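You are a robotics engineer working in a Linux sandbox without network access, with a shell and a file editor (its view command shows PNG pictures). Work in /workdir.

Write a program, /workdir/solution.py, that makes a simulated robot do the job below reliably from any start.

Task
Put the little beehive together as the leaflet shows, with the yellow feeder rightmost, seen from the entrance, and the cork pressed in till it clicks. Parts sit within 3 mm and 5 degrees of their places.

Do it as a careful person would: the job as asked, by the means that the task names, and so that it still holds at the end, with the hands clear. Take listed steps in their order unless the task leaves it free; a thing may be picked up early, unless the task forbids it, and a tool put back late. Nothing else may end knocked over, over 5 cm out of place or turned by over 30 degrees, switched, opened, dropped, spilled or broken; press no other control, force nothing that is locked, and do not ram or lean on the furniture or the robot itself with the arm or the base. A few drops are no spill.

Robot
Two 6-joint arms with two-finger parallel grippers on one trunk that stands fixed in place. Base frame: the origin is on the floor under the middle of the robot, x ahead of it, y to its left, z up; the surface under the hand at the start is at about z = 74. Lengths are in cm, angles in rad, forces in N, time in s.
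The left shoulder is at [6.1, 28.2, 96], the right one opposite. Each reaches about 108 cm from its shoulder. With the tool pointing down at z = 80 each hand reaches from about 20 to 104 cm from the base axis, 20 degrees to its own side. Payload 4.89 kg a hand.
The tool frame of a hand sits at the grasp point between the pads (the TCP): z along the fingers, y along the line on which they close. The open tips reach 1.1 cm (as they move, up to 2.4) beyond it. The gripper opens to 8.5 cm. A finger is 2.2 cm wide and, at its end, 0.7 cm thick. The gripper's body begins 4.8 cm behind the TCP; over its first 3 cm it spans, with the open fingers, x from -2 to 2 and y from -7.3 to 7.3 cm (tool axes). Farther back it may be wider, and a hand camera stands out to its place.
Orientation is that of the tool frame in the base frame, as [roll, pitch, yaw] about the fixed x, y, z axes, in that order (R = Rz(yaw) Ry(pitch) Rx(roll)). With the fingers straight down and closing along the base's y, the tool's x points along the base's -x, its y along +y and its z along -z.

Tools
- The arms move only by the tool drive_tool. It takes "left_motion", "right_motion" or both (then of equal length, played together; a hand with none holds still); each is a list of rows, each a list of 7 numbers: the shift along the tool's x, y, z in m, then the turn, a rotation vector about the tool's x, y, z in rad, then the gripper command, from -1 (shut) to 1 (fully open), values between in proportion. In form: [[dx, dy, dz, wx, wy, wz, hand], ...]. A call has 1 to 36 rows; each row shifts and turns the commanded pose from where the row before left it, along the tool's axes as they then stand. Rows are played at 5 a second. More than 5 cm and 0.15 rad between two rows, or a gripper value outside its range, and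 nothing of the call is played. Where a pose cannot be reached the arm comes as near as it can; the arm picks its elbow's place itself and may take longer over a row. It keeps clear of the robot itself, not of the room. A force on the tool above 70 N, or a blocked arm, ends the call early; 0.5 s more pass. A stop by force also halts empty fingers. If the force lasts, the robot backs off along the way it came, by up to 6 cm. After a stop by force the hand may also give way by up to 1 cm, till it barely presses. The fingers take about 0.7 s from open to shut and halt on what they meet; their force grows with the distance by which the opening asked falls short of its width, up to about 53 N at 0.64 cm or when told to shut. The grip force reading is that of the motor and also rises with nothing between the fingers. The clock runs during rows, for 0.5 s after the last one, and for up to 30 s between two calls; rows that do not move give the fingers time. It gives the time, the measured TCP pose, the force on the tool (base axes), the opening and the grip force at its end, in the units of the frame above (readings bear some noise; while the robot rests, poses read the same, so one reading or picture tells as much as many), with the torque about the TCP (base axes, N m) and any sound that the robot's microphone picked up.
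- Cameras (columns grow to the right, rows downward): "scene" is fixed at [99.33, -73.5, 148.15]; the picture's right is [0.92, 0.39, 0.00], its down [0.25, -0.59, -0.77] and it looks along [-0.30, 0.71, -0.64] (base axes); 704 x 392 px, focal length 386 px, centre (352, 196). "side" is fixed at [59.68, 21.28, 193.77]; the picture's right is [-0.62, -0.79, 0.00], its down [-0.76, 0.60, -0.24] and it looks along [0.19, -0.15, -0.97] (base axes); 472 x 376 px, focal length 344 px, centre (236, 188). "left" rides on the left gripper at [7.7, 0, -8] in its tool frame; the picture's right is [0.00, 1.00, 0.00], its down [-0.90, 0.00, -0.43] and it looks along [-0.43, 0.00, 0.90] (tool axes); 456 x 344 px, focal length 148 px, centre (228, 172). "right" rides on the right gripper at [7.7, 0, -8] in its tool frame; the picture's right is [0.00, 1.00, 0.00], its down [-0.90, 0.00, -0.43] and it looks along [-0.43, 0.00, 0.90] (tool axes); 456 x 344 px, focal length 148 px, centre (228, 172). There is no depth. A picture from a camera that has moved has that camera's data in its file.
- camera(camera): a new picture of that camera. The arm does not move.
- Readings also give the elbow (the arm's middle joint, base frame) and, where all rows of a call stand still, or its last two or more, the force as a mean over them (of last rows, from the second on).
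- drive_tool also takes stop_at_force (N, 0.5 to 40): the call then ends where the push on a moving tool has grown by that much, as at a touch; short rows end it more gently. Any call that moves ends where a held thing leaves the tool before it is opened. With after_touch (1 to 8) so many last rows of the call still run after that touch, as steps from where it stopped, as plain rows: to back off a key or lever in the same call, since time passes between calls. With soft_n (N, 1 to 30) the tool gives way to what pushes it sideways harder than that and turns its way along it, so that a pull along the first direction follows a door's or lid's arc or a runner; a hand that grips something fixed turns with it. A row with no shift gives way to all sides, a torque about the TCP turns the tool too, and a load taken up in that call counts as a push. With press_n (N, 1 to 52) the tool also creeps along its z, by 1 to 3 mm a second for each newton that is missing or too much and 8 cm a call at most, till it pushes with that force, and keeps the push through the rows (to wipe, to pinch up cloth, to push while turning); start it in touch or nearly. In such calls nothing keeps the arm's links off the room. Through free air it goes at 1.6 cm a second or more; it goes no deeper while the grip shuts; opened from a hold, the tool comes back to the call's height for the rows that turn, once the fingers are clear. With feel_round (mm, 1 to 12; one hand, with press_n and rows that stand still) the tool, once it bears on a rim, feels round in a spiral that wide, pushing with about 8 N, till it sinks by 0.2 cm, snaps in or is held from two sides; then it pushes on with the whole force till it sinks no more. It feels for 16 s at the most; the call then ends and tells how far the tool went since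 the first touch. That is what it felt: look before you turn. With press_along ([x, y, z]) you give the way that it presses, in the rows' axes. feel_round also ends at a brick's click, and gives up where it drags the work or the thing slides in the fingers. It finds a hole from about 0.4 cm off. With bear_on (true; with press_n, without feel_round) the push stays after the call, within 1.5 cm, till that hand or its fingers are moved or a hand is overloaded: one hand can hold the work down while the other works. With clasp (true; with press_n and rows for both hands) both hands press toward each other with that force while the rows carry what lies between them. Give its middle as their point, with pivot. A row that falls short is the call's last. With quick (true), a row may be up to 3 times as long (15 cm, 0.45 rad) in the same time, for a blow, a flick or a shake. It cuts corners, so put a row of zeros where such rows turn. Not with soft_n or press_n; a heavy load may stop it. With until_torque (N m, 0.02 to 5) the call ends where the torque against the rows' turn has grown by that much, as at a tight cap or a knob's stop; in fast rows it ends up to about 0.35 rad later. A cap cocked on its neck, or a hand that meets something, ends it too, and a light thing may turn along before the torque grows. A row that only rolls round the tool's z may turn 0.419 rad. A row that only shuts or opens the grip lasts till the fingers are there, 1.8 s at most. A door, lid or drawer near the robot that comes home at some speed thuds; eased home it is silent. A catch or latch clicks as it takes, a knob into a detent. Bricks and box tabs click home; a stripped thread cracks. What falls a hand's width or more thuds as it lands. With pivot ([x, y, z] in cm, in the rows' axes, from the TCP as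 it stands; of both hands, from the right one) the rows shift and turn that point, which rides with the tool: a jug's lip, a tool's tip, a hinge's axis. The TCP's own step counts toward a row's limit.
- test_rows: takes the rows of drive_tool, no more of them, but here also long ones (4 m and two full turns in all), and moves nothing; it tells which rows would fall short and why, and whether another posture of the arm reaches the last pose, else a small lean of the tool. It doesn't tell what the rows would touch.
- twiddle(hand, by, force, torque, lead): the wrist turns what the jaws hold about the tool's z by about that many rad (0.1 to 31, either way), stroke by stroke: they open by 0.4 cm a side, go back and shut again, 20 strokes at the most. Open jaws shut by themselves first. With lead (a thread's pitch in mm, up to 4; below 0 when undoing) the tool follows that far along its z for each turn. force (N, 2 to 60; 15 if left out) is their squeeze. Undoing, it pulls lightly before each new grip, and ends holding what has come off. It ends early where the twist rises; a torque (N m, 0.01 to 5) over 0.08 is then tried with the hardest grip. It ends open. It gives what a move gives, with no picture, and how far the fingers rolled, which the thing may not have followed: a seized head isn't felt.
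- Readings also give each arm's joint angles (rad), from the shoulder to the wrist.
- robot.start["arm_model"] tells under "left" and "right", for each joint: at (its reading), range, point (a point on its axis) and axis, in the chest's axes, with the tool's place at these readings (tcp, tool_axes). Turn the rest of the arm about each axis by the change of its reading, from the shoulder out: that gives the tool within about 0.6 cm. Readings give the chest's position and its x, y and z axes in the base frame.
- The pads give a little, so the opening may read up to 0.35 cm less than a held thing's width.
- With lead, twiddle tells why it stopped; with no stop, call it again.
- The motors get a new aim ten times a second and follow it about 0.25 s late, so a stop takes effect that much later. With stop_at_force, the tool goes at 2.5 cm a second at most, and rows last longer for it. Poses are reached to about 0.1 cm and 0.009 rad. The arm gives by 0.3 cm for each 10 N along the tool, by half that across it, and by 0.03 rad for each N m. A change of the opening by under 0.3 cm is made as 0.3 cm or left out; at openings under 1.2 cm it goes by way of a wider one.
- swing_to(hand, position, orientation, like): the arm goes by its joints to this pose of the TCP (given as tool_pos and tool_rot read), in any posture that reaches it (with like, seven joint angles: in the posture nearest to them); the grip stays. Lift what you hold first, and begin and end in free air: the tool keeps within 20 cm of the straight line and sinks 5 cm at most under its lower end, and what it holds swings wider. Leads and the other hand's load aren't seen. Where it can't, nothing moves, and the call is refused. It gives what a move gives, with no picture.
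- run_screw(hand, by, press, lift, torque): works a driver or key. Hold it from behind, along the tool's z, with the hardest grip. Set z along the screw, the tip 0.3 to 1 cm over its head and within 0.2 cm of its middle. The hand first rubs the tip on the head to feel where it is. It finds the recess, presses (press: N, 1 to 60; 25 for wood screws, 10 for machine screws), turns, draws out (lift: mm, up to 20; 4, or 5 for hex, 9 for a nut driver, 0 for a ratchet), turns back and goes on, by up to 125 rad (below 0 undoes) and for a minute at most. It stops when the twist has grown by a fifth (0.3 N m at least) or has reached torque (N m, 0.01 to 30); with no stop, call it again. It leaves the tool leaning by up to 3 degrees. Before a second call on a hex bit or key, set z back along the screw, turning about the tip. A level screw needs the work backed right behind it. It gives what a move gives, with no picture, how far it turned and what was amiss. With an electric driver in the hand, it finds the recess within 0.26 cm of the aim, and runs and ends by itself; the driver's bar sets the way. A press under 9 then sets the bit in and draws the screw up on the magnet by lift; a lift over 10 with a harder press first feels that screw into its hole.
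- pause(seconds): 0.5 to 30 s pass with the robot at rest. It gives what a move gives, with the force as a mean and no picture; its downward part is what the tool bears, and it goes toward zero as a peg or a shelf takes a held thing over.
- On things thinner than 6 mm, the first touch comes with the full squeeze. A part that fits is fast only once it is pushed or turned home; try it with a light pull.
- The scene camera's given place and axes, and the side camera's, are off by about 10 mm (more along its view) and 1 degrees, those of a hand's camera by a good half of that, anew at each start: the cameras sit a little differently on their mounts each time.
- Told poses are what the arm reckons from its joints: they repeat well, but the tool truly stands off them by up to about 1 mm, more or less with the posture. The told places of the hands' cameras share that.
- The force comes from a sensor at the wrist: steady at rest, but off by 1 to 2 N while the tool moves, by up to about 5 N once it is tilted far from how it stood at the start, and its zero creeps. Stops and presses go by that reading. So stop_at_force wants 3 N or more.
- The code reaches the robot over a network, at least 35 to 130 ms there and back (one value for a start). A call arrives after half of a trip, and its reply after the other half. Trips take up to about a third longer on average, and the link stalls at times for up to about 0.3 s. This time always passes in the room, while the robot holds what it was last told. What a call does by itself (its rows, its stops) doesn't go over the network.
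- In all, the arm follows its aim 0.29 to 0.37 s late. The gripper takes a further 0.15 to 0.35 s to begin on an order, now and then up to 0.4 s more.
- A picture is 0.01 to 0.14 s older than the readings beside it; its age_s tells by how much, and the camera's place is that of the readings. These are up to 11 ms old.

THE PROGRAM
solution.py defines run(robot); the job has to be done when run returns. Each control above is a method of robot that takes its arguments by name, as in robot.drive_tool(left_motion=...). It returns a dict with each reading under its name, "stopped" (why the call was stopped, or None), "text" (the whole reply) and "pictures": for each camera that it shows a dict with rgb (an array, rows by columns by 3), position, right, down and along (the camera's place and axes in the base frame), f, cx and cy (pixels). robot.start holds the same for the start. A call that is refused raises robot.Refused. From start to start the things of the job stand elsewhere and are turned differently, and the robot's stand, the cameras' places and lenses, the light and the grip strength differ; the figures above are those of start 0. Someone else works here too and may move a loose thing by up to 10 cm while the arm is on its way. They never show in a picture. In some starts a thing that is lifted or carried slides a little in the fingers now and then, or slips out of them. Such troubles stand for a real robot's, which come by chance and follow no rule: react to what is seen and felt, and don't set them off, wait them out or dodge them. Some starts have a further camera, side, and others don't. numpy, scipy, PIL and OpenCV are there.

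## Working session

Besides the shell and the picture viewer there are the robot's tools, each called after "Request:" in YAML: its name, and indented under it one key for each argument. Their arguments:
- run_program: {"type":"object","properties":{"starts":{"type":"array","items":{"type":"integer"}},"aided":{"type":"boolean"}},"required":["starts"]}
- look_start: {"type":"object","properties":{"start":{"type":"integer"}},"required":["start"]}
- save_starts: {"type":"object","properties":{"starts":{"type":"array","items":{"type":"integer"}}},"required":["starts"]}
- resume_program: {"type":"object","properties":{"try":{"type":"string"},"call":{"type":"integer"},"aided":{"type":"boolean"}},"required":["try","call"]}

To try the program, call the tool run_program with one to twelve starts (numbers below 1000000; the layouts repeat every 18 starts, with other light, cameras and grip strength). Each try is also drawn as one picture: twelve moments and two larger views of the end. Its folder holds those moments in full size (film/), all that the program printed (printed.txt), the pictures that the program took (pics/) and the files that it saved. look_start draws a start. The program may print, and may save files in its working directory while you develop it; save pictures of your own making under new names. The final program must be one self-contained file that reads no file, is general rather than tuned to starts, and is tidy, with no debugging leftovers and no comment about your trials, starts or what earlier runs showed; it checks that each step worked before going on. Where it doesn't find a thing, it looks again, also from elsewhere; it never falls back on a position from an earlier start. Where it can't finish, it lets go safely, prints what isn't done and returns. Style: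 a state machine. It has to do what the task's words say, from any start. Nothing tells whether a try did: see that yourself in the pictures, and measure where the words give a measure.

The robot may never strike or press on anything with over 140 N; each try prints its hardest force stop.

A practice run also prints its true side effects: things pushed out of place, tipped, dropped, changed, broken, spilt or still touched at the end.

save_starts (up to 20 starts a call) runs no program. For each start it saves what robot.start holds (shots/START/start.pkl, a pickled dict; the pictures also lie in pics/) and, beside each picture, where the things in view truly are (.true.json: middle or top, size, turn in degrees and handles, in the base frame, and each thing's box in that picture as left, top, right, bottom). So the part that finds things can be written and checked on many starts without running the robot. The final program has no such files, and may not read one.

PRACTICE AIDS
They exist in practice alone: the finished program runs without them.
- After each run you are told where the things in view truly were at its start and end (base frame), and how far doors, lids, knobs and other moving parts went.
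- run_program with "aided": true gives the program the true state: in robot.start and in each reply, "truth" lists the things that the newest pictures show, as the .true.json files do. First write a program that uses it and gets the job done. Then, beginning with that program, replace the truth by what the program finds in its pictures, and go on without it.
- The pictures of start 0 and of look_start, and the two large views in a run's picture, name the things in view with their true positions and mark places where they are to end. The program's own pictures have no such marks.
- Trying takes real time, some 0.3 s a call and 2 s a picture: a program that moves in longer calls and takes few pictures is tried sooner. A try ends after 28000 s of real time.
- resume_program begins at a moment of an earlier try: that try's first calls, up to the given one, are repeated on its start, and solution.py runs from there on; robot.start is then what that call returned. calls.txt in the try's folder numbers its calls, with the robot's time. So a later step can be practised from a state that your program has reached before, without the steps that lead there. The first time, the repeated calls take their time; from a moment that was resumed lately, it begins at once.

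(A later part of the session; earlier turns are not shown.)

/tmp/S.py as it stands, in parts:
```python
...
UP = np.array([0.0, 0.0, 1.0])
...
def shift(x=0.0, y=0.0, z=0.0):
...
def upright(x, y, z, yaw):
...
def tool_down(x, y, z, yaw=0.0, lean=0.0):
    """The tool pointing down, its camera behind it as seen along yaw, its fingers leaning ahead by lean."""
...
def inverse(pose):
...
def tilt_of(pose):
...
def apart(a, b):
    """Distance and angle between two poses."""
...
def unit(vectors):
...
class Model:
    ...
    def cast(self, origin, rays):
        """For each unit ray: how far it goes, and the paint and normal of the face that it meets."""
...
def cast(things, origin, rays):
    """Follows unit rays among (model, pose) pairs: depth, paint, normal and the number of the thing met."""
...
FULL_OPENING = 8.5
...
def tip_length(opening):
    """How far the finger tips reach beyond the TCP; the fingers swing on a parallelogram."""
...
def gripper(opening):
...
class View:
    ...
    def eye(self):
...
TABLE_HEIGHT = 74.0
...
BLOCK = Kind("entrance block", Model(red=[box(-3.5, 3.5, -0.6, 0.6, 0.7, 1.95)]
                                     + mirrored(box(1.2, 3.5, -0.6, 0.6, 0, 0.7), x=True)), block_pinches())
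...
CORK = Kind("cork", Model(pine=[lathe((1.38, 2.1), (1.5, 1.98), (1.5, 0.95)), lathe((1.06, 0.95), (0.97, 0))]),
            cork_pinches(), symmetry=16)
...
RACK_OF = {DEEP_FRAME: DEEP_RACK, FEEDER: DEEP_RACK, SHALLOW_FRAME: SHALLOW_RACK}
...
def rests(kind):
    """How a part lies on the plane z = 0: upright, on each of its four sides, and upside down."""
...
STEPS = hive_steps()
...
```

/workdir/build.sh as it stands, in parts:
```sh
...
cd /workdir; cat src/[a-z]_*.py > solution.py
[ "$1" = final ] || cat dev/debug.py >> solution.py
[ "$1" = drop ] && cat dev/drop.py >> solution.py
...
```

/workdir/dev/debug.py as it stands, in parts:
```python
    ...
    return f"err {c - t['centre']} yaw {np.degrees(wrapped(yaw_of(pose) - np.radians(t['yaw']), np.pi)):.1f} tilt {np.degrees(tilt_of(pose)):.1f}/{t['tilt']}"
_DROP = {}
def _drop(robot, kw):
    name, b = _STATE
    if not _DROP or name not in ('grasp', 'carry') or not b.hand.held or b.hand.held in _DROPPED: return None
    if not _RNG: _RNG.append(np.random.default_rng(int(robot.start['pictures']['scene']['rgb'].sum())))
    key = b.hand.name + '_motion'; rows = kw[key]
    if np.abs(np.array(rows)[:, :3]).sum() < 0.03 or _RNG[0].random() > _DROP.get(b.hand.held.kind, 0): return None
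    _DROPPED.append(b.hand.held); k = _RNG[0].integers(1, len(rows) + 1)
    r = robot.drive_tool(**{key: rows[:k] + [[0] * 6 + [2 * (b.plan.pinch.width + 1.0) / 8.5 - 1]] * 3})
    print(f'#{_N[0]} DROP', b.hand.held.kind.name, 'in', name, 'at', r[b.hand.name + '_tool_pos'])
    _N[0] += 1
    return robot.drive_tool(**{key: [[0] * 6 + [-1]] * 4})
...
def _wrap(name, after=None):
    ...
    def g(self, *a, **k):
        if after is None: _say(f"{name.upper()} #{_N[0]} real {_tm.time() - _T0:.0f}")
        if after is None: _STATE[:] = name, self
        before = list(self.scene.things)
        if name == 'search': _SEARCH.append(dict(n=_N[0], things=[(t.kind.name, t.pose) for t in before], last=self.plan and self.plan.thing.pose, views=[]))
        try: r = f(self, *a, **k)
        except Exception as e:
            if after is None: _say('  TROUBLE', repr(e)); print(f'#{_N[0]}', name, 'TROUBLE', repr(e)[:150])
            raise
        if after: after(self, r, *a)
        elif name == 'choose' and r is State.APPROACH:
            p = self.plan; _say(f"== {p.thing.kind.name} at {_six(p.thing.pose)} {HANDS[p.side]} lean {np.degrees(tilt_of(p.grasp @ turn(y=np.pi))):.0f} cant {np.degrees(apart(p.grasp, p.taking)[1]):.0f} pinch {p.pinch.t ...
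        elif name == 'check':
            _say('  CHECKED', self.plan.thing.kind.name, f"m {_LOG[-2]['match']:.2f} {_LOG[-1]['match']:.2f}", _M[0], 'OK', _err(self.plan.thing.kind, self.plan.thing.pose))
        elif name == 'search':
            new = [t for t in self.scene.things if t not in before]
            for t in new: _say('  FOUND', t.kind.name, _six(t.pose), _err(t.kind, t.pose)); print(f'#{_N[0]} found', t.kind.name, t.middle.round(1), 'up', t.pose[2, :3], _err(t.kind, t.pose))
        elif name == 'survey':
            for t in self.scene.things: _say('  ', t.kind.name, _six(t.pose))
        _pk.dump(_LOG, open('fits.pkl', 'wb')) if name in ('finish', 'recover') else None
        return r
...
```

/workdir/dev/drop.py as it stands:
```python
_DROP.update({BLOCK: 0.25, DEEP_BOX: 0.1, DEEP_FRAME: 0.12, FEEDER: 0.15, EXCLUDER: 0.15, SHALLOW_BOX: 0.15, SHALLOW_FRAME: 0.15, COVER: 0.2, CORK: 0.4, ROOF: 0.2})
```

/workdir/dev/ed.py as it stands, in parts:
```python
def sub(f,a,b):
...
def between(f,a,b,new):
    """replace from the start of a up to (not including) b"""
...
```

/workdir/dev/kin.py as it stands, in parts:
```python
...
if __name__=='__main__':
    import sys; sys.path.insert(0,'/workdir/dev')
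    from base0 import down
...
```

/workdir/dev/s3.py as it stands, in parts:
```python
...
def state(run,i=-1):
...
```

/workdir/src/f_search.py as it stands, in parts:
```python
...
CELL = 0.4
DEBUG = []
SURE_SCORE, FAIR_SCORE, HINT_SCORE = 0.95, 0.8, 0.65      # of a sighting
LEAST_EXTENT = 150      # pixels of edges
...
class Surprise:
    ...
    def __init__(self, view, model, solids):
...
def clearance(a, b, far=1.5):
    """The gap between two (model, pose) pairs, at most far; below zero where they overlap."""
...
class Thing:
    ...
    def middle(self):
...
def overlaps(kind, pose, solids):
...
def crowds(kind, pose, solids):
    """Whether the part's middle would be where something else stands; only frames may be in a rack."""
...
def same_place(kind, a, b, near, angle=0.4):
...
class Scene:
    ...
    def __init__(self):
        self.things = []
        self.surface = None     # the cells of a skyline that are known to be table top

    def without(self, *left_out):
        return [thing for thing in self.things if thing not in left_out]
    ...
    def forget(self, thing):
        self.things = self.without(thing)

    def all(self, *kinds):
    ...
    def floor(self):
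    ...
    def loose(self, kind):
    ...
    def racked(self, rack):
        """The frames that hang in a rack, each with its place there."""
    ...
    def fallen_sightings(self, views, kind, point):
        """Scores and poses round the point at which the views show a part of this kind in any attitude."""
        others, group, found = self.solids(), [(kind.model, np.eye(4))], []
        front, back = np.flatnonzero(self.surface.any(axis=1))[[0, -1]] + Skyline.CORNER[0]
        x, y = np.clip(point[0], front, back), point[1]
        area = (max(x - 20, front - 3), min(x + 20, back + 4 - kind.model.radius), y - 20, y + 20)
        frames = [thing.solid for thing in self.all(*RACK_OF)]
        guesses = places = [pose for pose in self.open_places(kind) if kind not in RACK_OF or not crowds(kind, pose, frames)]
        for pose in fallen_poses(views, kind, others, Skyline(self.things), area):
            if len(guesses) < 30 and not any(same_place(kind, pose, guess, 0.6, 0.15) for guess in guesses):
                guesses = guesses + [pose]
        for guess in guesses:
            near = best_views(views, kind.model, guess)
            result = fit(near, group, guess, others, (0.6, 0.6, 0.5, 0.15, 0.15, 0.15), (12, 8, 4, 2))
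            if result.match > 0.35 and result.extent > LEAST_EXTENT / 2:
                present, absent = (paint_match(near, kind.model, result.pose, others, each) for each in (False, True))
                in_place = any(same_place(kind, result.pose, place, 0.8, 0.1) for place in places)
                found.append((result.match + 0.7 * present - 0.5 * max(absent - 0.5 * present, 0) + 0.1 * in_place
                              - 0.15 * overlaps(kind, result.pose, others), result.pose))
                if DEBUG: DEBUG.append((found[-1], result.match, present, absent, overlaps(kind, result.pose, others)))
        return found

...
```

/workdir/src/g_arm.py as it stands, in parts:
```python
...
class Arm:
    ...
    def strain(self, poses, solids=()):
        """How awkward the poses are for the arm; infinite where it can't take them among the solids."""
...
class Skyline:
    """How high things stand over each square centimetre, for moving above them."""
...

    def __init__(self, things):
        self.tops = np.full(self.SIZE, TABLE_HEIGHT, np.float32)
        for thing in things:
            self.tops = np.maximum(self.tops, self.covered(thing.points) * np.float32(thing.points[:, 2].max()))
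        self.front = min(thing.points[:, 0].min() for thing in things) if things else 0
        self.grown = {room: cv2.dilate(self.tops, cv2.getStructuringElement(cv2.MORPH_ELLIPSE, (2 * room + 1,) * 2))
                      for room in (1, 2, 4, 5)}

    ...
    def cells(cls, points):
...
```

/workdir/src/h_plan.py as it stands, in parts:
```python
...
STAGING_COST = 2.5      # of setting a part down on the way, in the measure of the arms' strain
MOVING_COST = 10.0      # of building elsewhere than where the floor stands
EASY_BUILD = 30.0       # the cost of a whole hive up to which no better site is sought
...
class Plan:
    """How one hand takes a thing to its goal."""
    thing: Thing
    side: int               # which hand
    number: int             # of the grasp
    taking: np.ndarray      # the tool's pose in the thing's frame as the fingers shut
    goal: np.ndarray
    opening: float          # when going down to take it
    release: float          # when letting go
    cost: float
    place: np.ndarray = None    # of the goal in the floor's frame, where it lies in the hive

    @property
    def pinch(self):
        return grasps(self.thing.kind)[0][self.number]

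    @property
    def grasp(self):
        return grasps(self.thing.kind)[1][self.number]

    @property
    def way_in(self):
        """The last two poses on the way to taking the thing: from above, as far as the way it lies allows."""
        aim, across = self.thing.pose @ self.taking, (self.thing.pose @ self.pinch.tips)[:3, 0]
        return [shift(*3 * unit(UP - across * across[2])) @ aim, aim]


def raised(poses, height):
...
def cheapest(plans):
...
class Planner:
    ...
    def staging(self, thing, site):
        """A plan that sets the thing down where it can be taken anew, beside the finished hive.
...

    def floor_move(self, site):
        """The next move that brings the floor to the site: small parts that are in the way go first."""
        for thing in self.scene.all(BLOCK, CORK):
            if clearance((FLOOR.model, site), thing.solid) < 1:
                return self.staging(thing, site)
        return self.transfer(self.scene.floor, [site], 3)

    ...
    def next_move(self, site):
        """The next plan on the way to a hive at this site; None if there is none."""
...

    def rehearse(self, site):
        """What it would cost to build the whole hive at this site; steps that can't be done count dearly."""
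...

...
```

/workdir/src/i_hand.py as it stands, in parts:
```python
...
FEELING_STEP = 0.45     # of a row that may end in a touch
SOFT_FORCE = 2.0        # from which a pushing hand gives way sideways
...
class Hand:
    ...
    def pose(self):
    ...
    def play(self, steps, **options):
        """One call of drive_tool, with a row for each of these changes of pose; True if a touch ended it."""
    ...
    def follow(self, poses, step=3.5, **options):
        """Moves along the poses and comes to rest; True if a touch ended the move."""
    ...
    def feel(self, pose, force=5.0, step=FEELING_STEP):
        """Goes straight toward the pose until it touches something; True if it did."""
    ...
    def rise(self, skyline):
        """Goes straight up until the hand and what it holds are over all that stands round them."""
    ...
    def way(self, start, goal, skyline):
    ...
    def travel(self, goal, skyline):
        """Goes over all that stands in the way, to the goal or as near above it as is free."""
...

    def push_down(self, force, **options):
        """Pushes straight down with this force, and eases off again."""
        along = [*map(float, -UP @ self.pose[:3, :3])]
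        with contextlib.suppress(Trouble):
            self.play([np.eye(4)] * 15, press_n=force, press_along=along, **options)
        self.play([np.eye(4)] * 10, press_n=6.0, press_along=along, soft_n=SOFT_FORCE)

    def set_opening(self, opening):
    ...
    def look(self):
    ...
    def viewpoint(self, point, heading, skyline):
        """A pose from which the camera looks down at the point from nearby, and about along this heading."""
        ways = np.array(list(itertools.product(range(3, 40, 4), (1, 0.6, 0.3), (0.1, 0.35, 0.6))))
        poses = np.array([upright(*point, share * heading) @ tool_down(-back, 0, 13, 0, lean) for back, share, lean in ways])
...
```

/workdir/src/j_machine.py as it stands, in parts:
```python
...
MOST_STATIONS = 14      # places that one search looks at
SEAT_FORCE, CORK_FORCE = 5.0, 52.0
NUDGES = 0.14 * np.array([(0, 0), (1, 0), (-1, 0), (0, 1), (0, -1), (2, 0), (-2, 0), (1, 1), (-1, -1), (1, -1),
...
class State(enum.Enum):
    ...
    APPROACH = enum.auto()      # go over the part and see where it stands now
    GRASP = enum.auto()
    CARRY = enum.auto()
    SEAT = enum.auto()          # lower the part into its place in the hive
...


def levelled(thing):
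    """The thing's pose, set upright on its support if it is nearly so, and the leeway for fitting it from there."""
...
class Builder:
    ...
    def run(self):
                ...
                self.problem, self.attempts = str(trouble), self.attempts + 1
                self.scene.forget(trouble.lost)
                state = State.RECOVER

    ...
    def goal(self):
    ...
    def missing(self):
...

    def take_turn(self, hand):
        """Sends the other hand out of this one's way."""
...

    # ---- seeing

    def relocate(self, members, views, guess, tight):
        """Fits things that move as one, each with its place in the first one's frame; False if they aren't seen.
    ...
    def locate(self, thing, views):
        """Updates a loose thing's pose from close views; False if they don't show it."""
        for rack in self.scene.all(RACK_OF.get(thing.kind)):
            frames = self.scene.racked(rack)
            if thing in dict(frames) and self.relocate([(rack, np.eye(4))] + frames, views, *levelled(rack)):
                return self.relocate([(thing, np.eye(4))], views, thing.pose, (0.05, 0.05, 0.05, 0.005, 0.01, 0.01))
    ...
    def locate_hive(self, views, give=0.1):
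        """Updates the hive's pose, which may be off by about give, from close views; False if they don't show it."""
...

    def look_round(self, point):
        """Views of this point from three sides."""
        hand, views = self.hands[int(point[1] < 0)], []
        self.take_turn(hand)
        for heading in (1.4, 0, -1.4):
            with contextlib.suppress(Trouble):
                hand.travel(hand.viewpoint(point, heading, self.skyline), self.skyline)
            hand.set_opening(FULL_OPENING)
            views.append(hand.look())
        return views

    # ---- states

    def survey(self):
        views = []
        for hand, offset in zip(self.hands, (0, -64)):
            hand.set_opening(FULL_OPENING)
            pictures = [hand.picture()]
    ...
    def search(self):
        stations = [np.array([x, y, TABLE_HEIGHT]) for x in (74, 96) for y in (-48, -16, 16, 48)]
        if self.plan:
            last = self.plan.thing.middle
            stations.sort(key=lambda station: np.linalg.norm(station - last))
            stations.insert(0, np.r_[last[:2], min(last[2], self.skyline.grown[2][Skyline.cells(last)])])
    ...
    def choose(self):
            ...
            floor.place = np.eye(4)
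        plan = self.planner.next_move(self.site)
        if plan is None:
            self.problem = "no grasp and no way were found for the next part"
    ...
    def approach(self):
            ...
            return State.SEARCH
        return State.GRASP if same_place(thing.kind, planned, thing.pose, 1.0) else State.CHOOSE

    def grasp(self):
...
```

View /tmp/a.png

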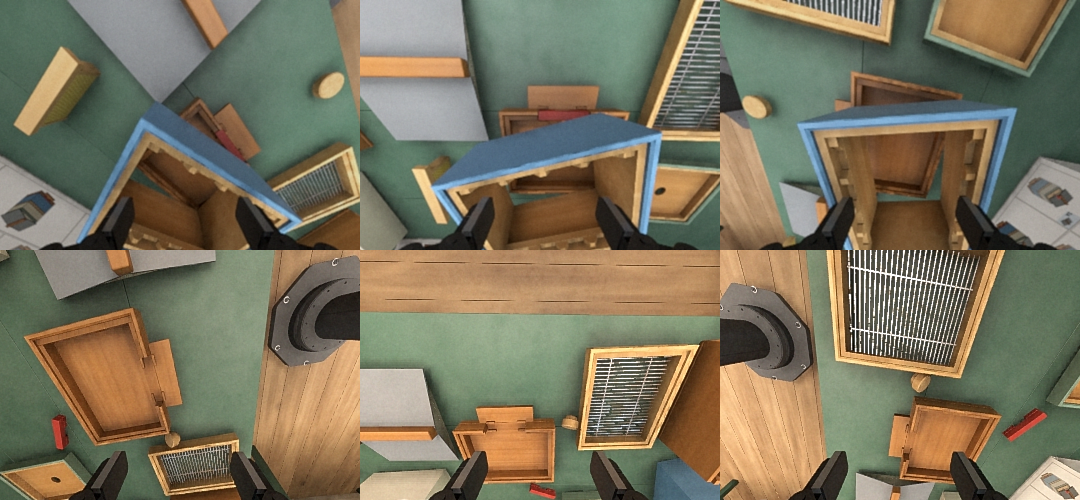

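```bash
cd /workdir/dev && cat > /tmp/e10.py <<'EOF'
import sys; sys.path.insert(0,'/workdir/dev')
from ed import *
f='src/f_search.py'
sub(f,"DEBUG = []\n","")
sub(f,"                if DEBUG: DEBUG.append((found[-1], result.match, present, absent, overlaps(kind, result.pose, others)))\n","")
sub(f,'''        self.surface = None     # the cells of a skyline that are known to be table top
''','''        self.surface = None     # the cells of a skyline that are known to be table top
        self.lost = None        # the thing that went missing last
''')
sub(f,"        self.things = self.without(thing)\n","        self.things, self.lost = self.without(thing), thing\n")
f='src/g_arm.py'
sub(f,"    def __init__(self, things):","    def __init__(self, things, headroom=0.0):")
sub(f,"        self.front = min(thing","        self.tops += headroom\n        self.front = min(thing")
f='src/i_hand.py'
sub(f,"range(3, 40, 4), (1, 0.6, 0.3)","range(-1, 40, 4), (1, 0.6, 0.3)")
sub(f,'''    def push_down(self, force, **options):
        """Pushes straight down with this force, and eases off again."""
        along = [*map(float, -UP @ self.pose[:3, :3])]
        with contextlib.suppress(Trouble):
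            self.play([np.eye(4)] * 15, press_n=force, press_along=along, **options)
        self.play([np.eye(4)] * 10, press_n=6.0, press_along=along, soft_n=SOFT_FORCE)
''','''    def pushing(self, force):
        """The options of a move that pushes straight down with this force."""
        return {"press_n": force, "press_along": [*map(float, -UP @ self.pose[:3, :3])]}

    def push_down(self, force, **options):
        """Pushes straight down with this force, and eases off again."""
        with contextlib.suppress(Trouble):
            self.play([np.eye(4)] * 15, **self.pushing(force), **options)
        self.play([np.eye(4)] * 10, **self.pushing(6.0), soft_n=SOFT_FORCE)
''')
f='src/h_plan.py'
sub(f,'''    place: np.ndarray = None    # of the goal in the floor's frame, where it lies in the hive
''','''    place: np.ndarray = None    # of the goal in the floor's frame, where it lies in the hive
    dragging: bool = False      # whether the shut finger tips drag it there instead
''')
sub(f,"        return [shift(*3 * unit(UP - across * across[2])) @ aim, aim]","        return [shift(*3 * (UP if self.dragging else unit(UP - across * across[2]))) @ aim, aim]")
sub(f,'''    def floor_move(self, site):''','''    def dragging(self, thing):
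        """A plan that drags a part which can't be taken into the open; None if there is none."""
        solids, model = self.scene.solids(thing), thing.kind.model
        top = thing.middle + (20 - cast([thing.solid], thing.middle + 20 * UP, -UP[None])[0][0]) * UP.clip(1e-9)
        if top[2] < TABLE_HEIGHT or crowds(thing.kind, thing.pose, [self.scene.floor.solid]):
            return None
        moves = []
        for length, angle in itertools.product((5, 10), np.arange(16) * np.pi / 8):
            move = length * np.array([np.cos(angle), np.sin(angle), 0])
            gaps = np.array([min(clearance((model, shift(*share * move) @ thing.pose), solid, 6) for solid in solids[:-1])
                             for share in (0.2, 0.4, 0.6, 0.8, 1)])
            if self.scene.surface[Skyline.cells(top + move)]:
                moves.append((10 * np.maximum(-gaps, 0).sum() - gaps[-1] + 0.2 * np.linalg.norm(top + move - HANDY), move))
        tools = np.array([tool_down(*top, yaw, lean) @ shift(z=-tip_length(0))
                          for lean in (0, 0.4, 0.8) for yaw in np.arange(12) * np.pi / 6])
        for cost, move in sorted(moves, key=lambda each: each[0]):
            ends = np.array([tools, raised(tools, 3), shift(*move) @ tools])
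            strains = np.array([arm.strain(ends, solids).max(axis=0) for arm in self.arms]) + np.arange(len(tools)) / 20
            for side, number in zip(*np.unravel_index(np.argsort(strains, axis=None), strains.shape)):
                if np.isfinite(strains[side, number]) and all(clearance((gripper(0), tool), solid) > 0.2
                                                              for tool in ends[:, number] for solid in solids):
                    return Plan(thing, side, 0, inverse(thing.pose) @ tools[number], shift(*move) @ thing.pose,
                                0, 0, cost, dragging=True)
        return None

    def floor_move(self, site):''')
sub(f,"MOVING_COST = 10.0 ","HANDY = np.array([76.0, 0.0, TABLE_HEIGHT])     # where both arms work with ease\nMOVING_COST = 10.0 ")
sub(f,'''    def rehearse(self, site):''','''    def last_resort(self):
        """A plan that shifts a part for which there is no other: the next one, or one in the way of the floor."""
        kinds = [STEPS[len(self.scene.hive) - 1][0]] if self.scene.hive else [BLOCK, CORK]
        return cheapest(self.dragging(thing) for kind in kinds for thing in self.scene.loose(kind))

    def rehearse(self, site):''')
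f='src/j_machine.py'
sub(f,"    GRASP = enum.auto()\n","    DRAG = enum.auto()          # pull a part that can't be taken into the open\n    GRASP = enum.auto()\n")
sub(f,"                self.scene.forget(trouble.lost)\n","                if trouble.lost:\n                    self.scene.forget(trouble.lost)\n")
sub(f,"        plan = self.planner.next_move(self.site)\n","        plan = self.planner.next_move(self.site) or self.planner.last_resort()\n")
sub(f,'''        return State.GRASP if same_place(thing.kind, planned, thing.pose, 1.0) else State.CHOOSE
''','''        if not same_place(thing.kind, planned, thing.pose, 1.0):
            return State.CHOOSE
        return State.DRAG if self.plan.dragging else State.GRASP

    def drag(self):
        hand, thing, (entry, aim) = self.hand, self.plan.thing, self.plan.way_in
        move = shift(*(self.goal - thing.pose)[:2, 3])
        hand.follow([raised(entry, hand.pose[2, 3] - entry[2, 3])])
        if hand.feel(raised(aim, -0.8), force=4):
            with contextlib.suppress(Trouble):
                hand.follow([move @ hand.pose], FEELING_STEP, **hand.pushing(DRAG_FORCE))
        thing.pose = self.goal
        hand.rise(self.skyline)
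        self.scene.forget(thing)
        return State.SEARCH
''')
sub(f,"SEAT_FORCE, CORK_FORCE = 5.0, 52.0","SEAT_FORCE, DRAG_FORCE, CORK_FORCE = 5.0, 5.0, 52.0\nHEADROOMS = (11, 5, 0)  # over all known things, on which a missing part may lie")
between(f,"        if self.plan:\n            last = self.plan.thing.middle","            stations.sort(",'''        if self.scene.lost:
            last = self.scene.lost.middle
''')
between(f,"    def take_turn(self, hand):","    # ---- seeing",'''    def go_warily(self, hand, goal_for):
        """Takes the hand to the pose that goal_for(skyline) gives, as high over the known things as it can."""
        for headroom in HEADROOMS:
            skyline = Skyline(self.scene.things, headroom)
            with contextlib.suppress(Trouble):
                return hand.travel(goal_for(skyline), skyline)

    def take_turn(self, hand):
        """Sends the other hand out of this one's way."""
        for other in self.hands:
            if other is not hand and apart(other.pose, other.rest)[0] > 2:
                if self.missing():
                    self.go_warily(other, lambda _: other.rest)
                other.travel(other.rest, self.skyline)

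''')
between(f,"    def look_round(self, point):","    # ---- states",'''    def look_round(self, point):
        """Views of this point from three sides; what stands near it is located anew."""
        hand, views = self.hands[int(point[1] < 0)], []
        self.take_turn(hand)
        for heading in (1.4, 0, -1.4):
            self.go_warily(hand, functools.partial(hand.viewpoint, point, heading))
            hand.set_opening(FULL_OPENING)
            views.append(hand.look())
        near = [thing for thing in self.scene.things if np.linalg.norm((thing.middle - point)[:2]) < 16]
        if any(thing.place is not None for thing in near):
            self.locate_hive(views, give=0.3)
        for thing in near:
            if thing.place is None:
                self.locate(thing, views)
        return views

''')
sub(f,'''        for rack in self.scene.all(RACK_OF.get(thing.kind)):
            frames = self.scene.racked(rack)
''','''        if thing.kind.loaded:
            return self.relocate([(thing, np.eye(4))] + self.scene.racked(thing), views, *levelled(thing))
        for rack in self.scene.all(RACK_OF.get(thing.kind)):
''')
sub(f,"            if thing in dict(frames) and self.relocate([(rack, np.eye(4))] + frames, views, *levelled(rack)):","            if thing in dict(self.scene.racked(rack)) and self.locate(rack, views):")
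sub('dev/debug.py',"last=self.plan and self.plan.thing.pose","last=self.scene.lost and self.scene.lost.pose")
sub('dev/debug.py',"{'hive' if p.place is not None else 'table'}","{'DRAG' if p.dragging else 'hive' if p.place is not None else 'table'}")
sub('dev/debug.py',"attempt {self.attempts}\")","attempt {self.attempts}\")\n            if p.dragging or p.thing.tipped: print(f'#{_N[0]}', 'drag' if p.dragging else 'turn', p.thing.kind.name, 'to', p.goal[:3, 3].round(), 'up', p.goal[2, :3].round(1), f'cost {p.cost:.0f}')")
sub('dev/debug.py',"if not _DROP or name not in ('grasp', 'carry') or not b.hand.held or b.hand.held in _DROPPED: return None","if not _DROP or name not in ('grasp', 'carry') or not b.hand.held or b.hand.held in _DROPPED or b.attempts > 1 or _LOW and b.hand.held.place is None and (b.hand.held.pose[2, 3] > _Z[0] + 0.5 + 4 * (name == 'carry') or name == 'carry' and np.abs(np.array(kw[b.hand.name + '_motion'])[:, :3]).sum() > 0.2): return None")
sub('dev/debug.py',"_DROP = {}","_DROP = {}; _LOW = []; _Z = [0]")
sub('dev/debug.py',"        before = list(self.scene.things)\n","        before = list(self.scene.things)\n        if name == 'grasp': _Z[0] = self.plan.thing.pose[2, 3]\n")
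sub('dev/debug.py',"_RNG[0].random() > _DROP.get(b.hand.held.kind, 0)","_RNG[0].random() > _DROP.get(b.hand.held.kind, 0) * (0.15 if b.hand.held.kind in RACK_OF and _Z[0] > 75.3 else 1)")
EOF
python /tmp/e10.py; sed -i 's/^    S.DEBUG.*$//; s/ "+.%.2f %.2f %.2f %d).%\[d\[1:\] for d in S.DEBUG\[1:\] if d\[0\]\[1\] is p\]\[0\]/)"/' s2.py
cat > t46.py <<'EOF'
from s3 import *
for run in sys.argv[1:]:
    sc,th,pl=state(run); t0=time.time(); p=pl.dragging(th)
    print(run,th.kind.name,th.middle,p and (p.side,round(p.cost,1),(p.goal-th.pose)[:3,3],np.degrees(tilt_of(th.pose@p.taking))),round(time.time()-t0))
    if p:
        th.pose=p.goal
        if th.kind in (BLOCK,CORK): th.pose=upright(*th.middle[:2],74,0.3)@rests(th.kind)[5 if th.kind is BLOCK else 1]
        for k in range(3):
            t0=time.time(); p=pl.staging(th,sc.floor.pose); print('   plan',p and (p.side,p.pinch.width,round(p.cost,1),p.goal[:3,3],p.goal[2,:3]),round(time.time()-t0))
            if not p: break
            th.pose=p.goal
            if not th.tipped: break
EOF
export OMP_NUM_THREADS=1 OPENBLAS_NUM_THREADS=1; python t46.py 025_start63 025_start68 > /tmp/o2 2>&1 & sleep 2; python t46.py 025_start71 025_start61; wait; cat /tmp/o2
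```

```text
025_start71 cork [76.71 11.37 75.18] (np.int64(0), np.float64(-0.8), array([-7.07, -7.07,  0.  ]), np.float64(180.0)) 0
   plan (np.int64(0), 3.0, np.float64(9.0), array([66.,  0., 74.]), array([0., 0., 1.])) 3
025_start61 shallow frame [85.78 -4.47 77.33] (np.int64(1), np.float64(1.1), array([-10.,   0.,   0.]), np.float64(157.081688194767)) 0
   plan (np.int64(1), 1.8, np.float64(4.8), array([72., 20., 74.]), array([0., 0., 1.])) 2
025_start63 deep frame [92.64 29.91 74.83] (np.int64(0), np.float64(2.8), array([7.07, 7.07, 0.  ]), np.float64(157.08168819476703)) 0
   plan (np.int64(0), 1.2, np.float64(11.7), array([105.44,  45.44,  78.67]), array([ 0.  , -0.99,  0.12])) 13
   plan (np.int64(0), 1.8, np.float64(5.3), array([92., 38., 74.]), array([0., 0., 1.])) 3
025_start68 entrance block [67.78 -8.72 76.53] None 0
```

```bash
cd /workdir && ls -la . src dev && wc -l src/*.py && cat build.sh tr.sh
```

```text
.:
total 164
drwxr-xr-x  9 agent agent   4096 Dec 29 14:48 .
drwxr-xr-x 22 root  root    4096 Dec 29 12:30 ..
-rwxr-xr-x  1 agent agent    256 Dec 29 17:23 build.sh
drwxr-xr-x  2 agent agent   4096 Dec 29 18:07 dev
drwxr-xr-x  2 agent agent   4096 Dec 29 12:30 pics
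drwxr-xr-x 77 agent agent   4096 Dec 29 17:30 runs
drwxr-xr-x 20 agent agent   4096 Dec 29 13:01 shots
-rw-r--r--  1 agent agent 111564 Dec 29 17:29 solution.py
drwxr-xr-x  2 agent agent   4096 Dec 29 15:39 src
drwxr-xr-x  2 agent agent   4096 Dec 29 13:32 src_old
drwxr-xr-x  3 agent agent   4096 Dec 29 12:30 start0
-rwxr-xr-x  1 agent agent    496 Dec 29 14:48 tr.sh

dev:
total 3328
drwxr-xr-x 2 agent agent    4096 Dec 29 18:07 .
drwxr-xr-x 9 agent agent    4096 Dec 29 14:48 ..
-rw-r--r-- 1 agent agent     752 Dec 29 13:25 S.npy
-rw-r--r-- 1 agent agent     608 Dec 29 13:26 S2.npy
-rw-r--r-- 1 agent agent  162113 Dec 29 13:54 a.png
-rw-r--r-- 1 agent agent 1828107 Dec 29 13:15 b.png
-rw-r--r-- 1 agent agent    2253 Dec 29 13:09 ba.py
-rw-r--r-- 1 agent agent    1709 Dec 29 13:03 base0.py
-rw-r--r-- 1 agent agent    2465 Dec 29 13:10 base1.py
-rw-r--r-- 1 agent agent    1077 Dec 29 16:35 bias.py
-rw-r--r-- 1 agent agent 1087840 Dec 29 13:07 c.png
-rw-r--r-- 1 agent agent    1359 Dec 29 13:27 col.py
-rw-r--r-- 1 agent agent    1252 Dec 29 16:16 cork.py
-rw-r--r-- 1 agent agent     390 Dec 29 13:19 data.py
-rw-r--r-- 1 agent agent    7375 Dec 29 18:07 debug.py
-rw-r--r-- 1 agent agent   10167 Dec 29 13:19 dims.pkl
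-rw-r--r-- 1 agent agent    5317 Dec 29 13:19 dims.py
-rw-r--r-- 1 agent agent    1097 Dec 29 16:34 drift.py
-rw-r--r-- 1 agent agent     165 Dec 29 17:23 drop.py
-rw-r--r-- 1 agent agent     359 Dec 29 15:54 ed.py
-rw-r--r-- 1 agent agent    4970 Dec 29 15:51 fl.py
-rw-r--r-- 1 agent agent    1132 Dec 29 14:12 g0.txt
-rw-r--r-- 1 agent agent    1165 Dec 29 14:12 g1.txt
-rw-r--r-- 1 agent agent     591 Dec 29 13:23 gt.py
-rw-r--r-- 1 agent agent     809 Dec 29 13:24 gt2.py
-rw-r--r-- 1 agent agent    2127 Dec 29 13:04 kin.py
-rw-r--r-- 1 agent agent    2018 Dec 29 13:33 lib.py
-rw-r--r-- 1 agent agent     388 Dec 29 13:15 logs.py
-rw-r--r-- 1 agent agent     574 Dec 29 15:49 lows.py
-rwxr-xr-x 1 agent agent     258 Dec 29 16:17 mk.sh
-rw-r--r-- 1 agent agent    1379 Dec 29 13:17 overlay.py
-rw-r--r-- 1 agent agent    4466 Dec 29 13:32 pmodels.py
-rw-r--r-- 1 agent agent    1011 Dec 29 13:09 rect.py
-rw-r--r-- 1 agent agent     598 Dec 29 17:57 s1.py
-rw-r--r-- 1 agent agent    1887 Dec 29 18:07 s2.py
-rw-r--r-- 1 agent agent    1358 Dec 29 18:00 s3.py
-rw-r--r-- 1 agent agent     695 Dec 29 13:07 sheet.py
-rw-r--r-- 1 agent agent    2743 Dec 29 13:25 sil.py
-rw-r--r-- 1 agent agent    2922 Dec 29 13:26 sil2.py
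-rw-r--r-- 1 agent agent    1087 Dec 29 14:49 sv.py
-rw-r--r-- 1 agent agent     571 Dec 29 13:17 t1.py
-rw-r--r-- 1 agent agent    1435 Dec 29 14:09 t10.py
-rw-r--r-- 1 agent agent    1019 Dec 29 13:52 t11.py
-rw-r--r-- 1 agent agent     575 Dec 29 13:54 t12.py
-rw-r--r-- 1 agent agent     999 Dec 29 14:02 t13.py
-rw-r--r-- 1 agent agent     380 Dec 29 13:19 t2.py
-rw-r--r-- 1 agent agent     490 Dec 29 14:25 t20.py
-rw-r--r-- 1 agent agent     451 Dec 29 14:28 t21.py
-rw-r--r-- 1 agent agent     856 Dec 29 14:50 t22.py
-rw-r--r-- 1 agent agent     574 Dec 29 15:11 t23.py
-rw-r--r-- 1 agent agent     628 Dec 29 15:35 t24.py
-rw-r--r-- 1 agent agent     725 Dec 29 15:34 t25.py
-rw-r--r-- 1 agent agent     953 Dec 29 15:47 t26.py
-rw-r--r-- 1 agent agent    1155 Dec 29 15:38 t27.py
-rw-r--r-- 1 agent agent    1221 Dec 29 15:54 t28.py
-rw-r--r-- 1 agent agent     710 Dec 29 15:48 t29.py
-rw-r--r-- 1 agent agent     682 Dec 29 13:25 t3.py
-rw-r--r-- 1 agent agent    1318 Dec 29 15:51 t30.py
-rw-r--r-- 1 agent agent    1302 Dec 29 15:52 t31.py
-rw-r--r-- 1 agent agent     867 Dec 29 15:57 t32.py
-rw-r--r-- 1 agent agent    2085 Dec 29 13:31 t4.py
-rw-r--r-- 1 agent agent    1669 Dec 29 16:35 t40.py
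-rw-r--r-- 1 agent agent    1048 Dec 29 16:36 t41.py
-rw-r--r-- 1 agent agent    1440 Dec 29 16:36 t42.py
-rw-r--r-- 1 agent agent     838 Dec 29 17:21 t43.py
-rw-r--r-- 1 agent agent     662 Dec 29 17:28 t44.py
-rw-r--r-- 1 agent agent     821 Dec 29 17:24 t45.py
-rw-r--r-- 1 agent agent     694 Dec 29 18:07 t46.py
-rw-r--r-- 1 agent agent     439 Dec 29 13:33 t5.py
-rw-r--r-- 1 agent agent    1607 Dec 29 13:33 t6.py
-rw-r--r-- 1 agent agent     558 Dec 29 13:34 t7.py
-rw-r--r-- 1 agent agent    1213 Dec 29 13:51 t8.py
-rw-r--r-- 1 agent agent     542 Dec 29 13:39 t9.py
-rw-r--r-- 1 agent agent    1118 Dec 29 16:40 test_cork.py
-rw-r--r-- 1 agent agent     951 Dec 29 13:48 top.py
-rw-r--r-- 1 agent agent     794 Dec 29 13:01 truths.py

src:
total 140
drwxr-xr-x 2 agent agent  4096 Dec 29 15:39 .
drwxr-xr-x 9 agent agent  4096 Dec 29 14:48 ..
-rw-r--r-- 1 agent agent  2461 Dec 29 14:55 a_head.py
-rw-r--r-- 1 agent agent  6363 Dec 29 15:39 b_solids.py
-rw-r--r-- 1 agent agent  2591 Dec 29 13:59 c_gripper.py
-rw-r--r-- 1 agent agent 12420 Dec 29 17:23 d_view.py
-rw-r--r-- 1 agent agent 10619 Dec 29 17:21 e_parts.py
-rw-r--r-- 1 agent agent 20831 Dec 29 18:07 f_search.py
-rw-r--r-- 1 agent agent  7691 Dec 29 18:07 g_arm.py
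-rw-r--r-- 1 agent agent 17551 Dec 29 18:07 h_plan.py
-rw-r--r-- 1 agent agent  8380 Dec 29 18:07 i_hand.py
-rw-r--r-- 1 agent agent 21466 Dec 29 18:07 j_machine.py
    93 src/a_head.py
   119 src/b_solids.py
    46 src/c_gripper.py
   240 src/d_view.py
   213 src/e_parts.py
   384 src/f_search.py
   133 src/g_arm.py
   304 src/h_plan.py
   171 src/i_hand.py
   446 src/j_machine.py
  2149 total
#!/bin/sh
# ./build.sh [final|drop]
cd /workdir; cat src/[a-z]_*.py > solution.py
[ "$1" = final ] || cat dev/debug.py >> solution.py
[ "$1" = drop ] && cat dev/drop.py >> solution.py
python3 -c "import solution" && rm -rf __pycache__ && wc -l solution.py
#!/bin/bash
# tr.sh run from to [all]: part of a trace by call number
awk -v a=$2 -v b=$3 '{ if (match($0, /#[0-9]+/)) n=substr($0,RSTART+1,RLENGTH-1)+0; if (n>=a && n<=b) print }' runs/$1/trace.txt | { [ "$4" = fit ] && cat || grep -v 'fit #'; } | { [ -n "$4" ] && cat || grep -v '^    #'; } | sed -e 's/  */ /g' -e "s/{'stop_at_force': \([0-9.]*\)}/sf\1/" -e 's/stopped in row [0-9]* ([a-z]* hand)://' -e 's/Pinch(\(.*\), heading=\(....\)[0-9]*, width.*drawback=[0-9.]*)/\1 h\2/' | cut -c1-170
```

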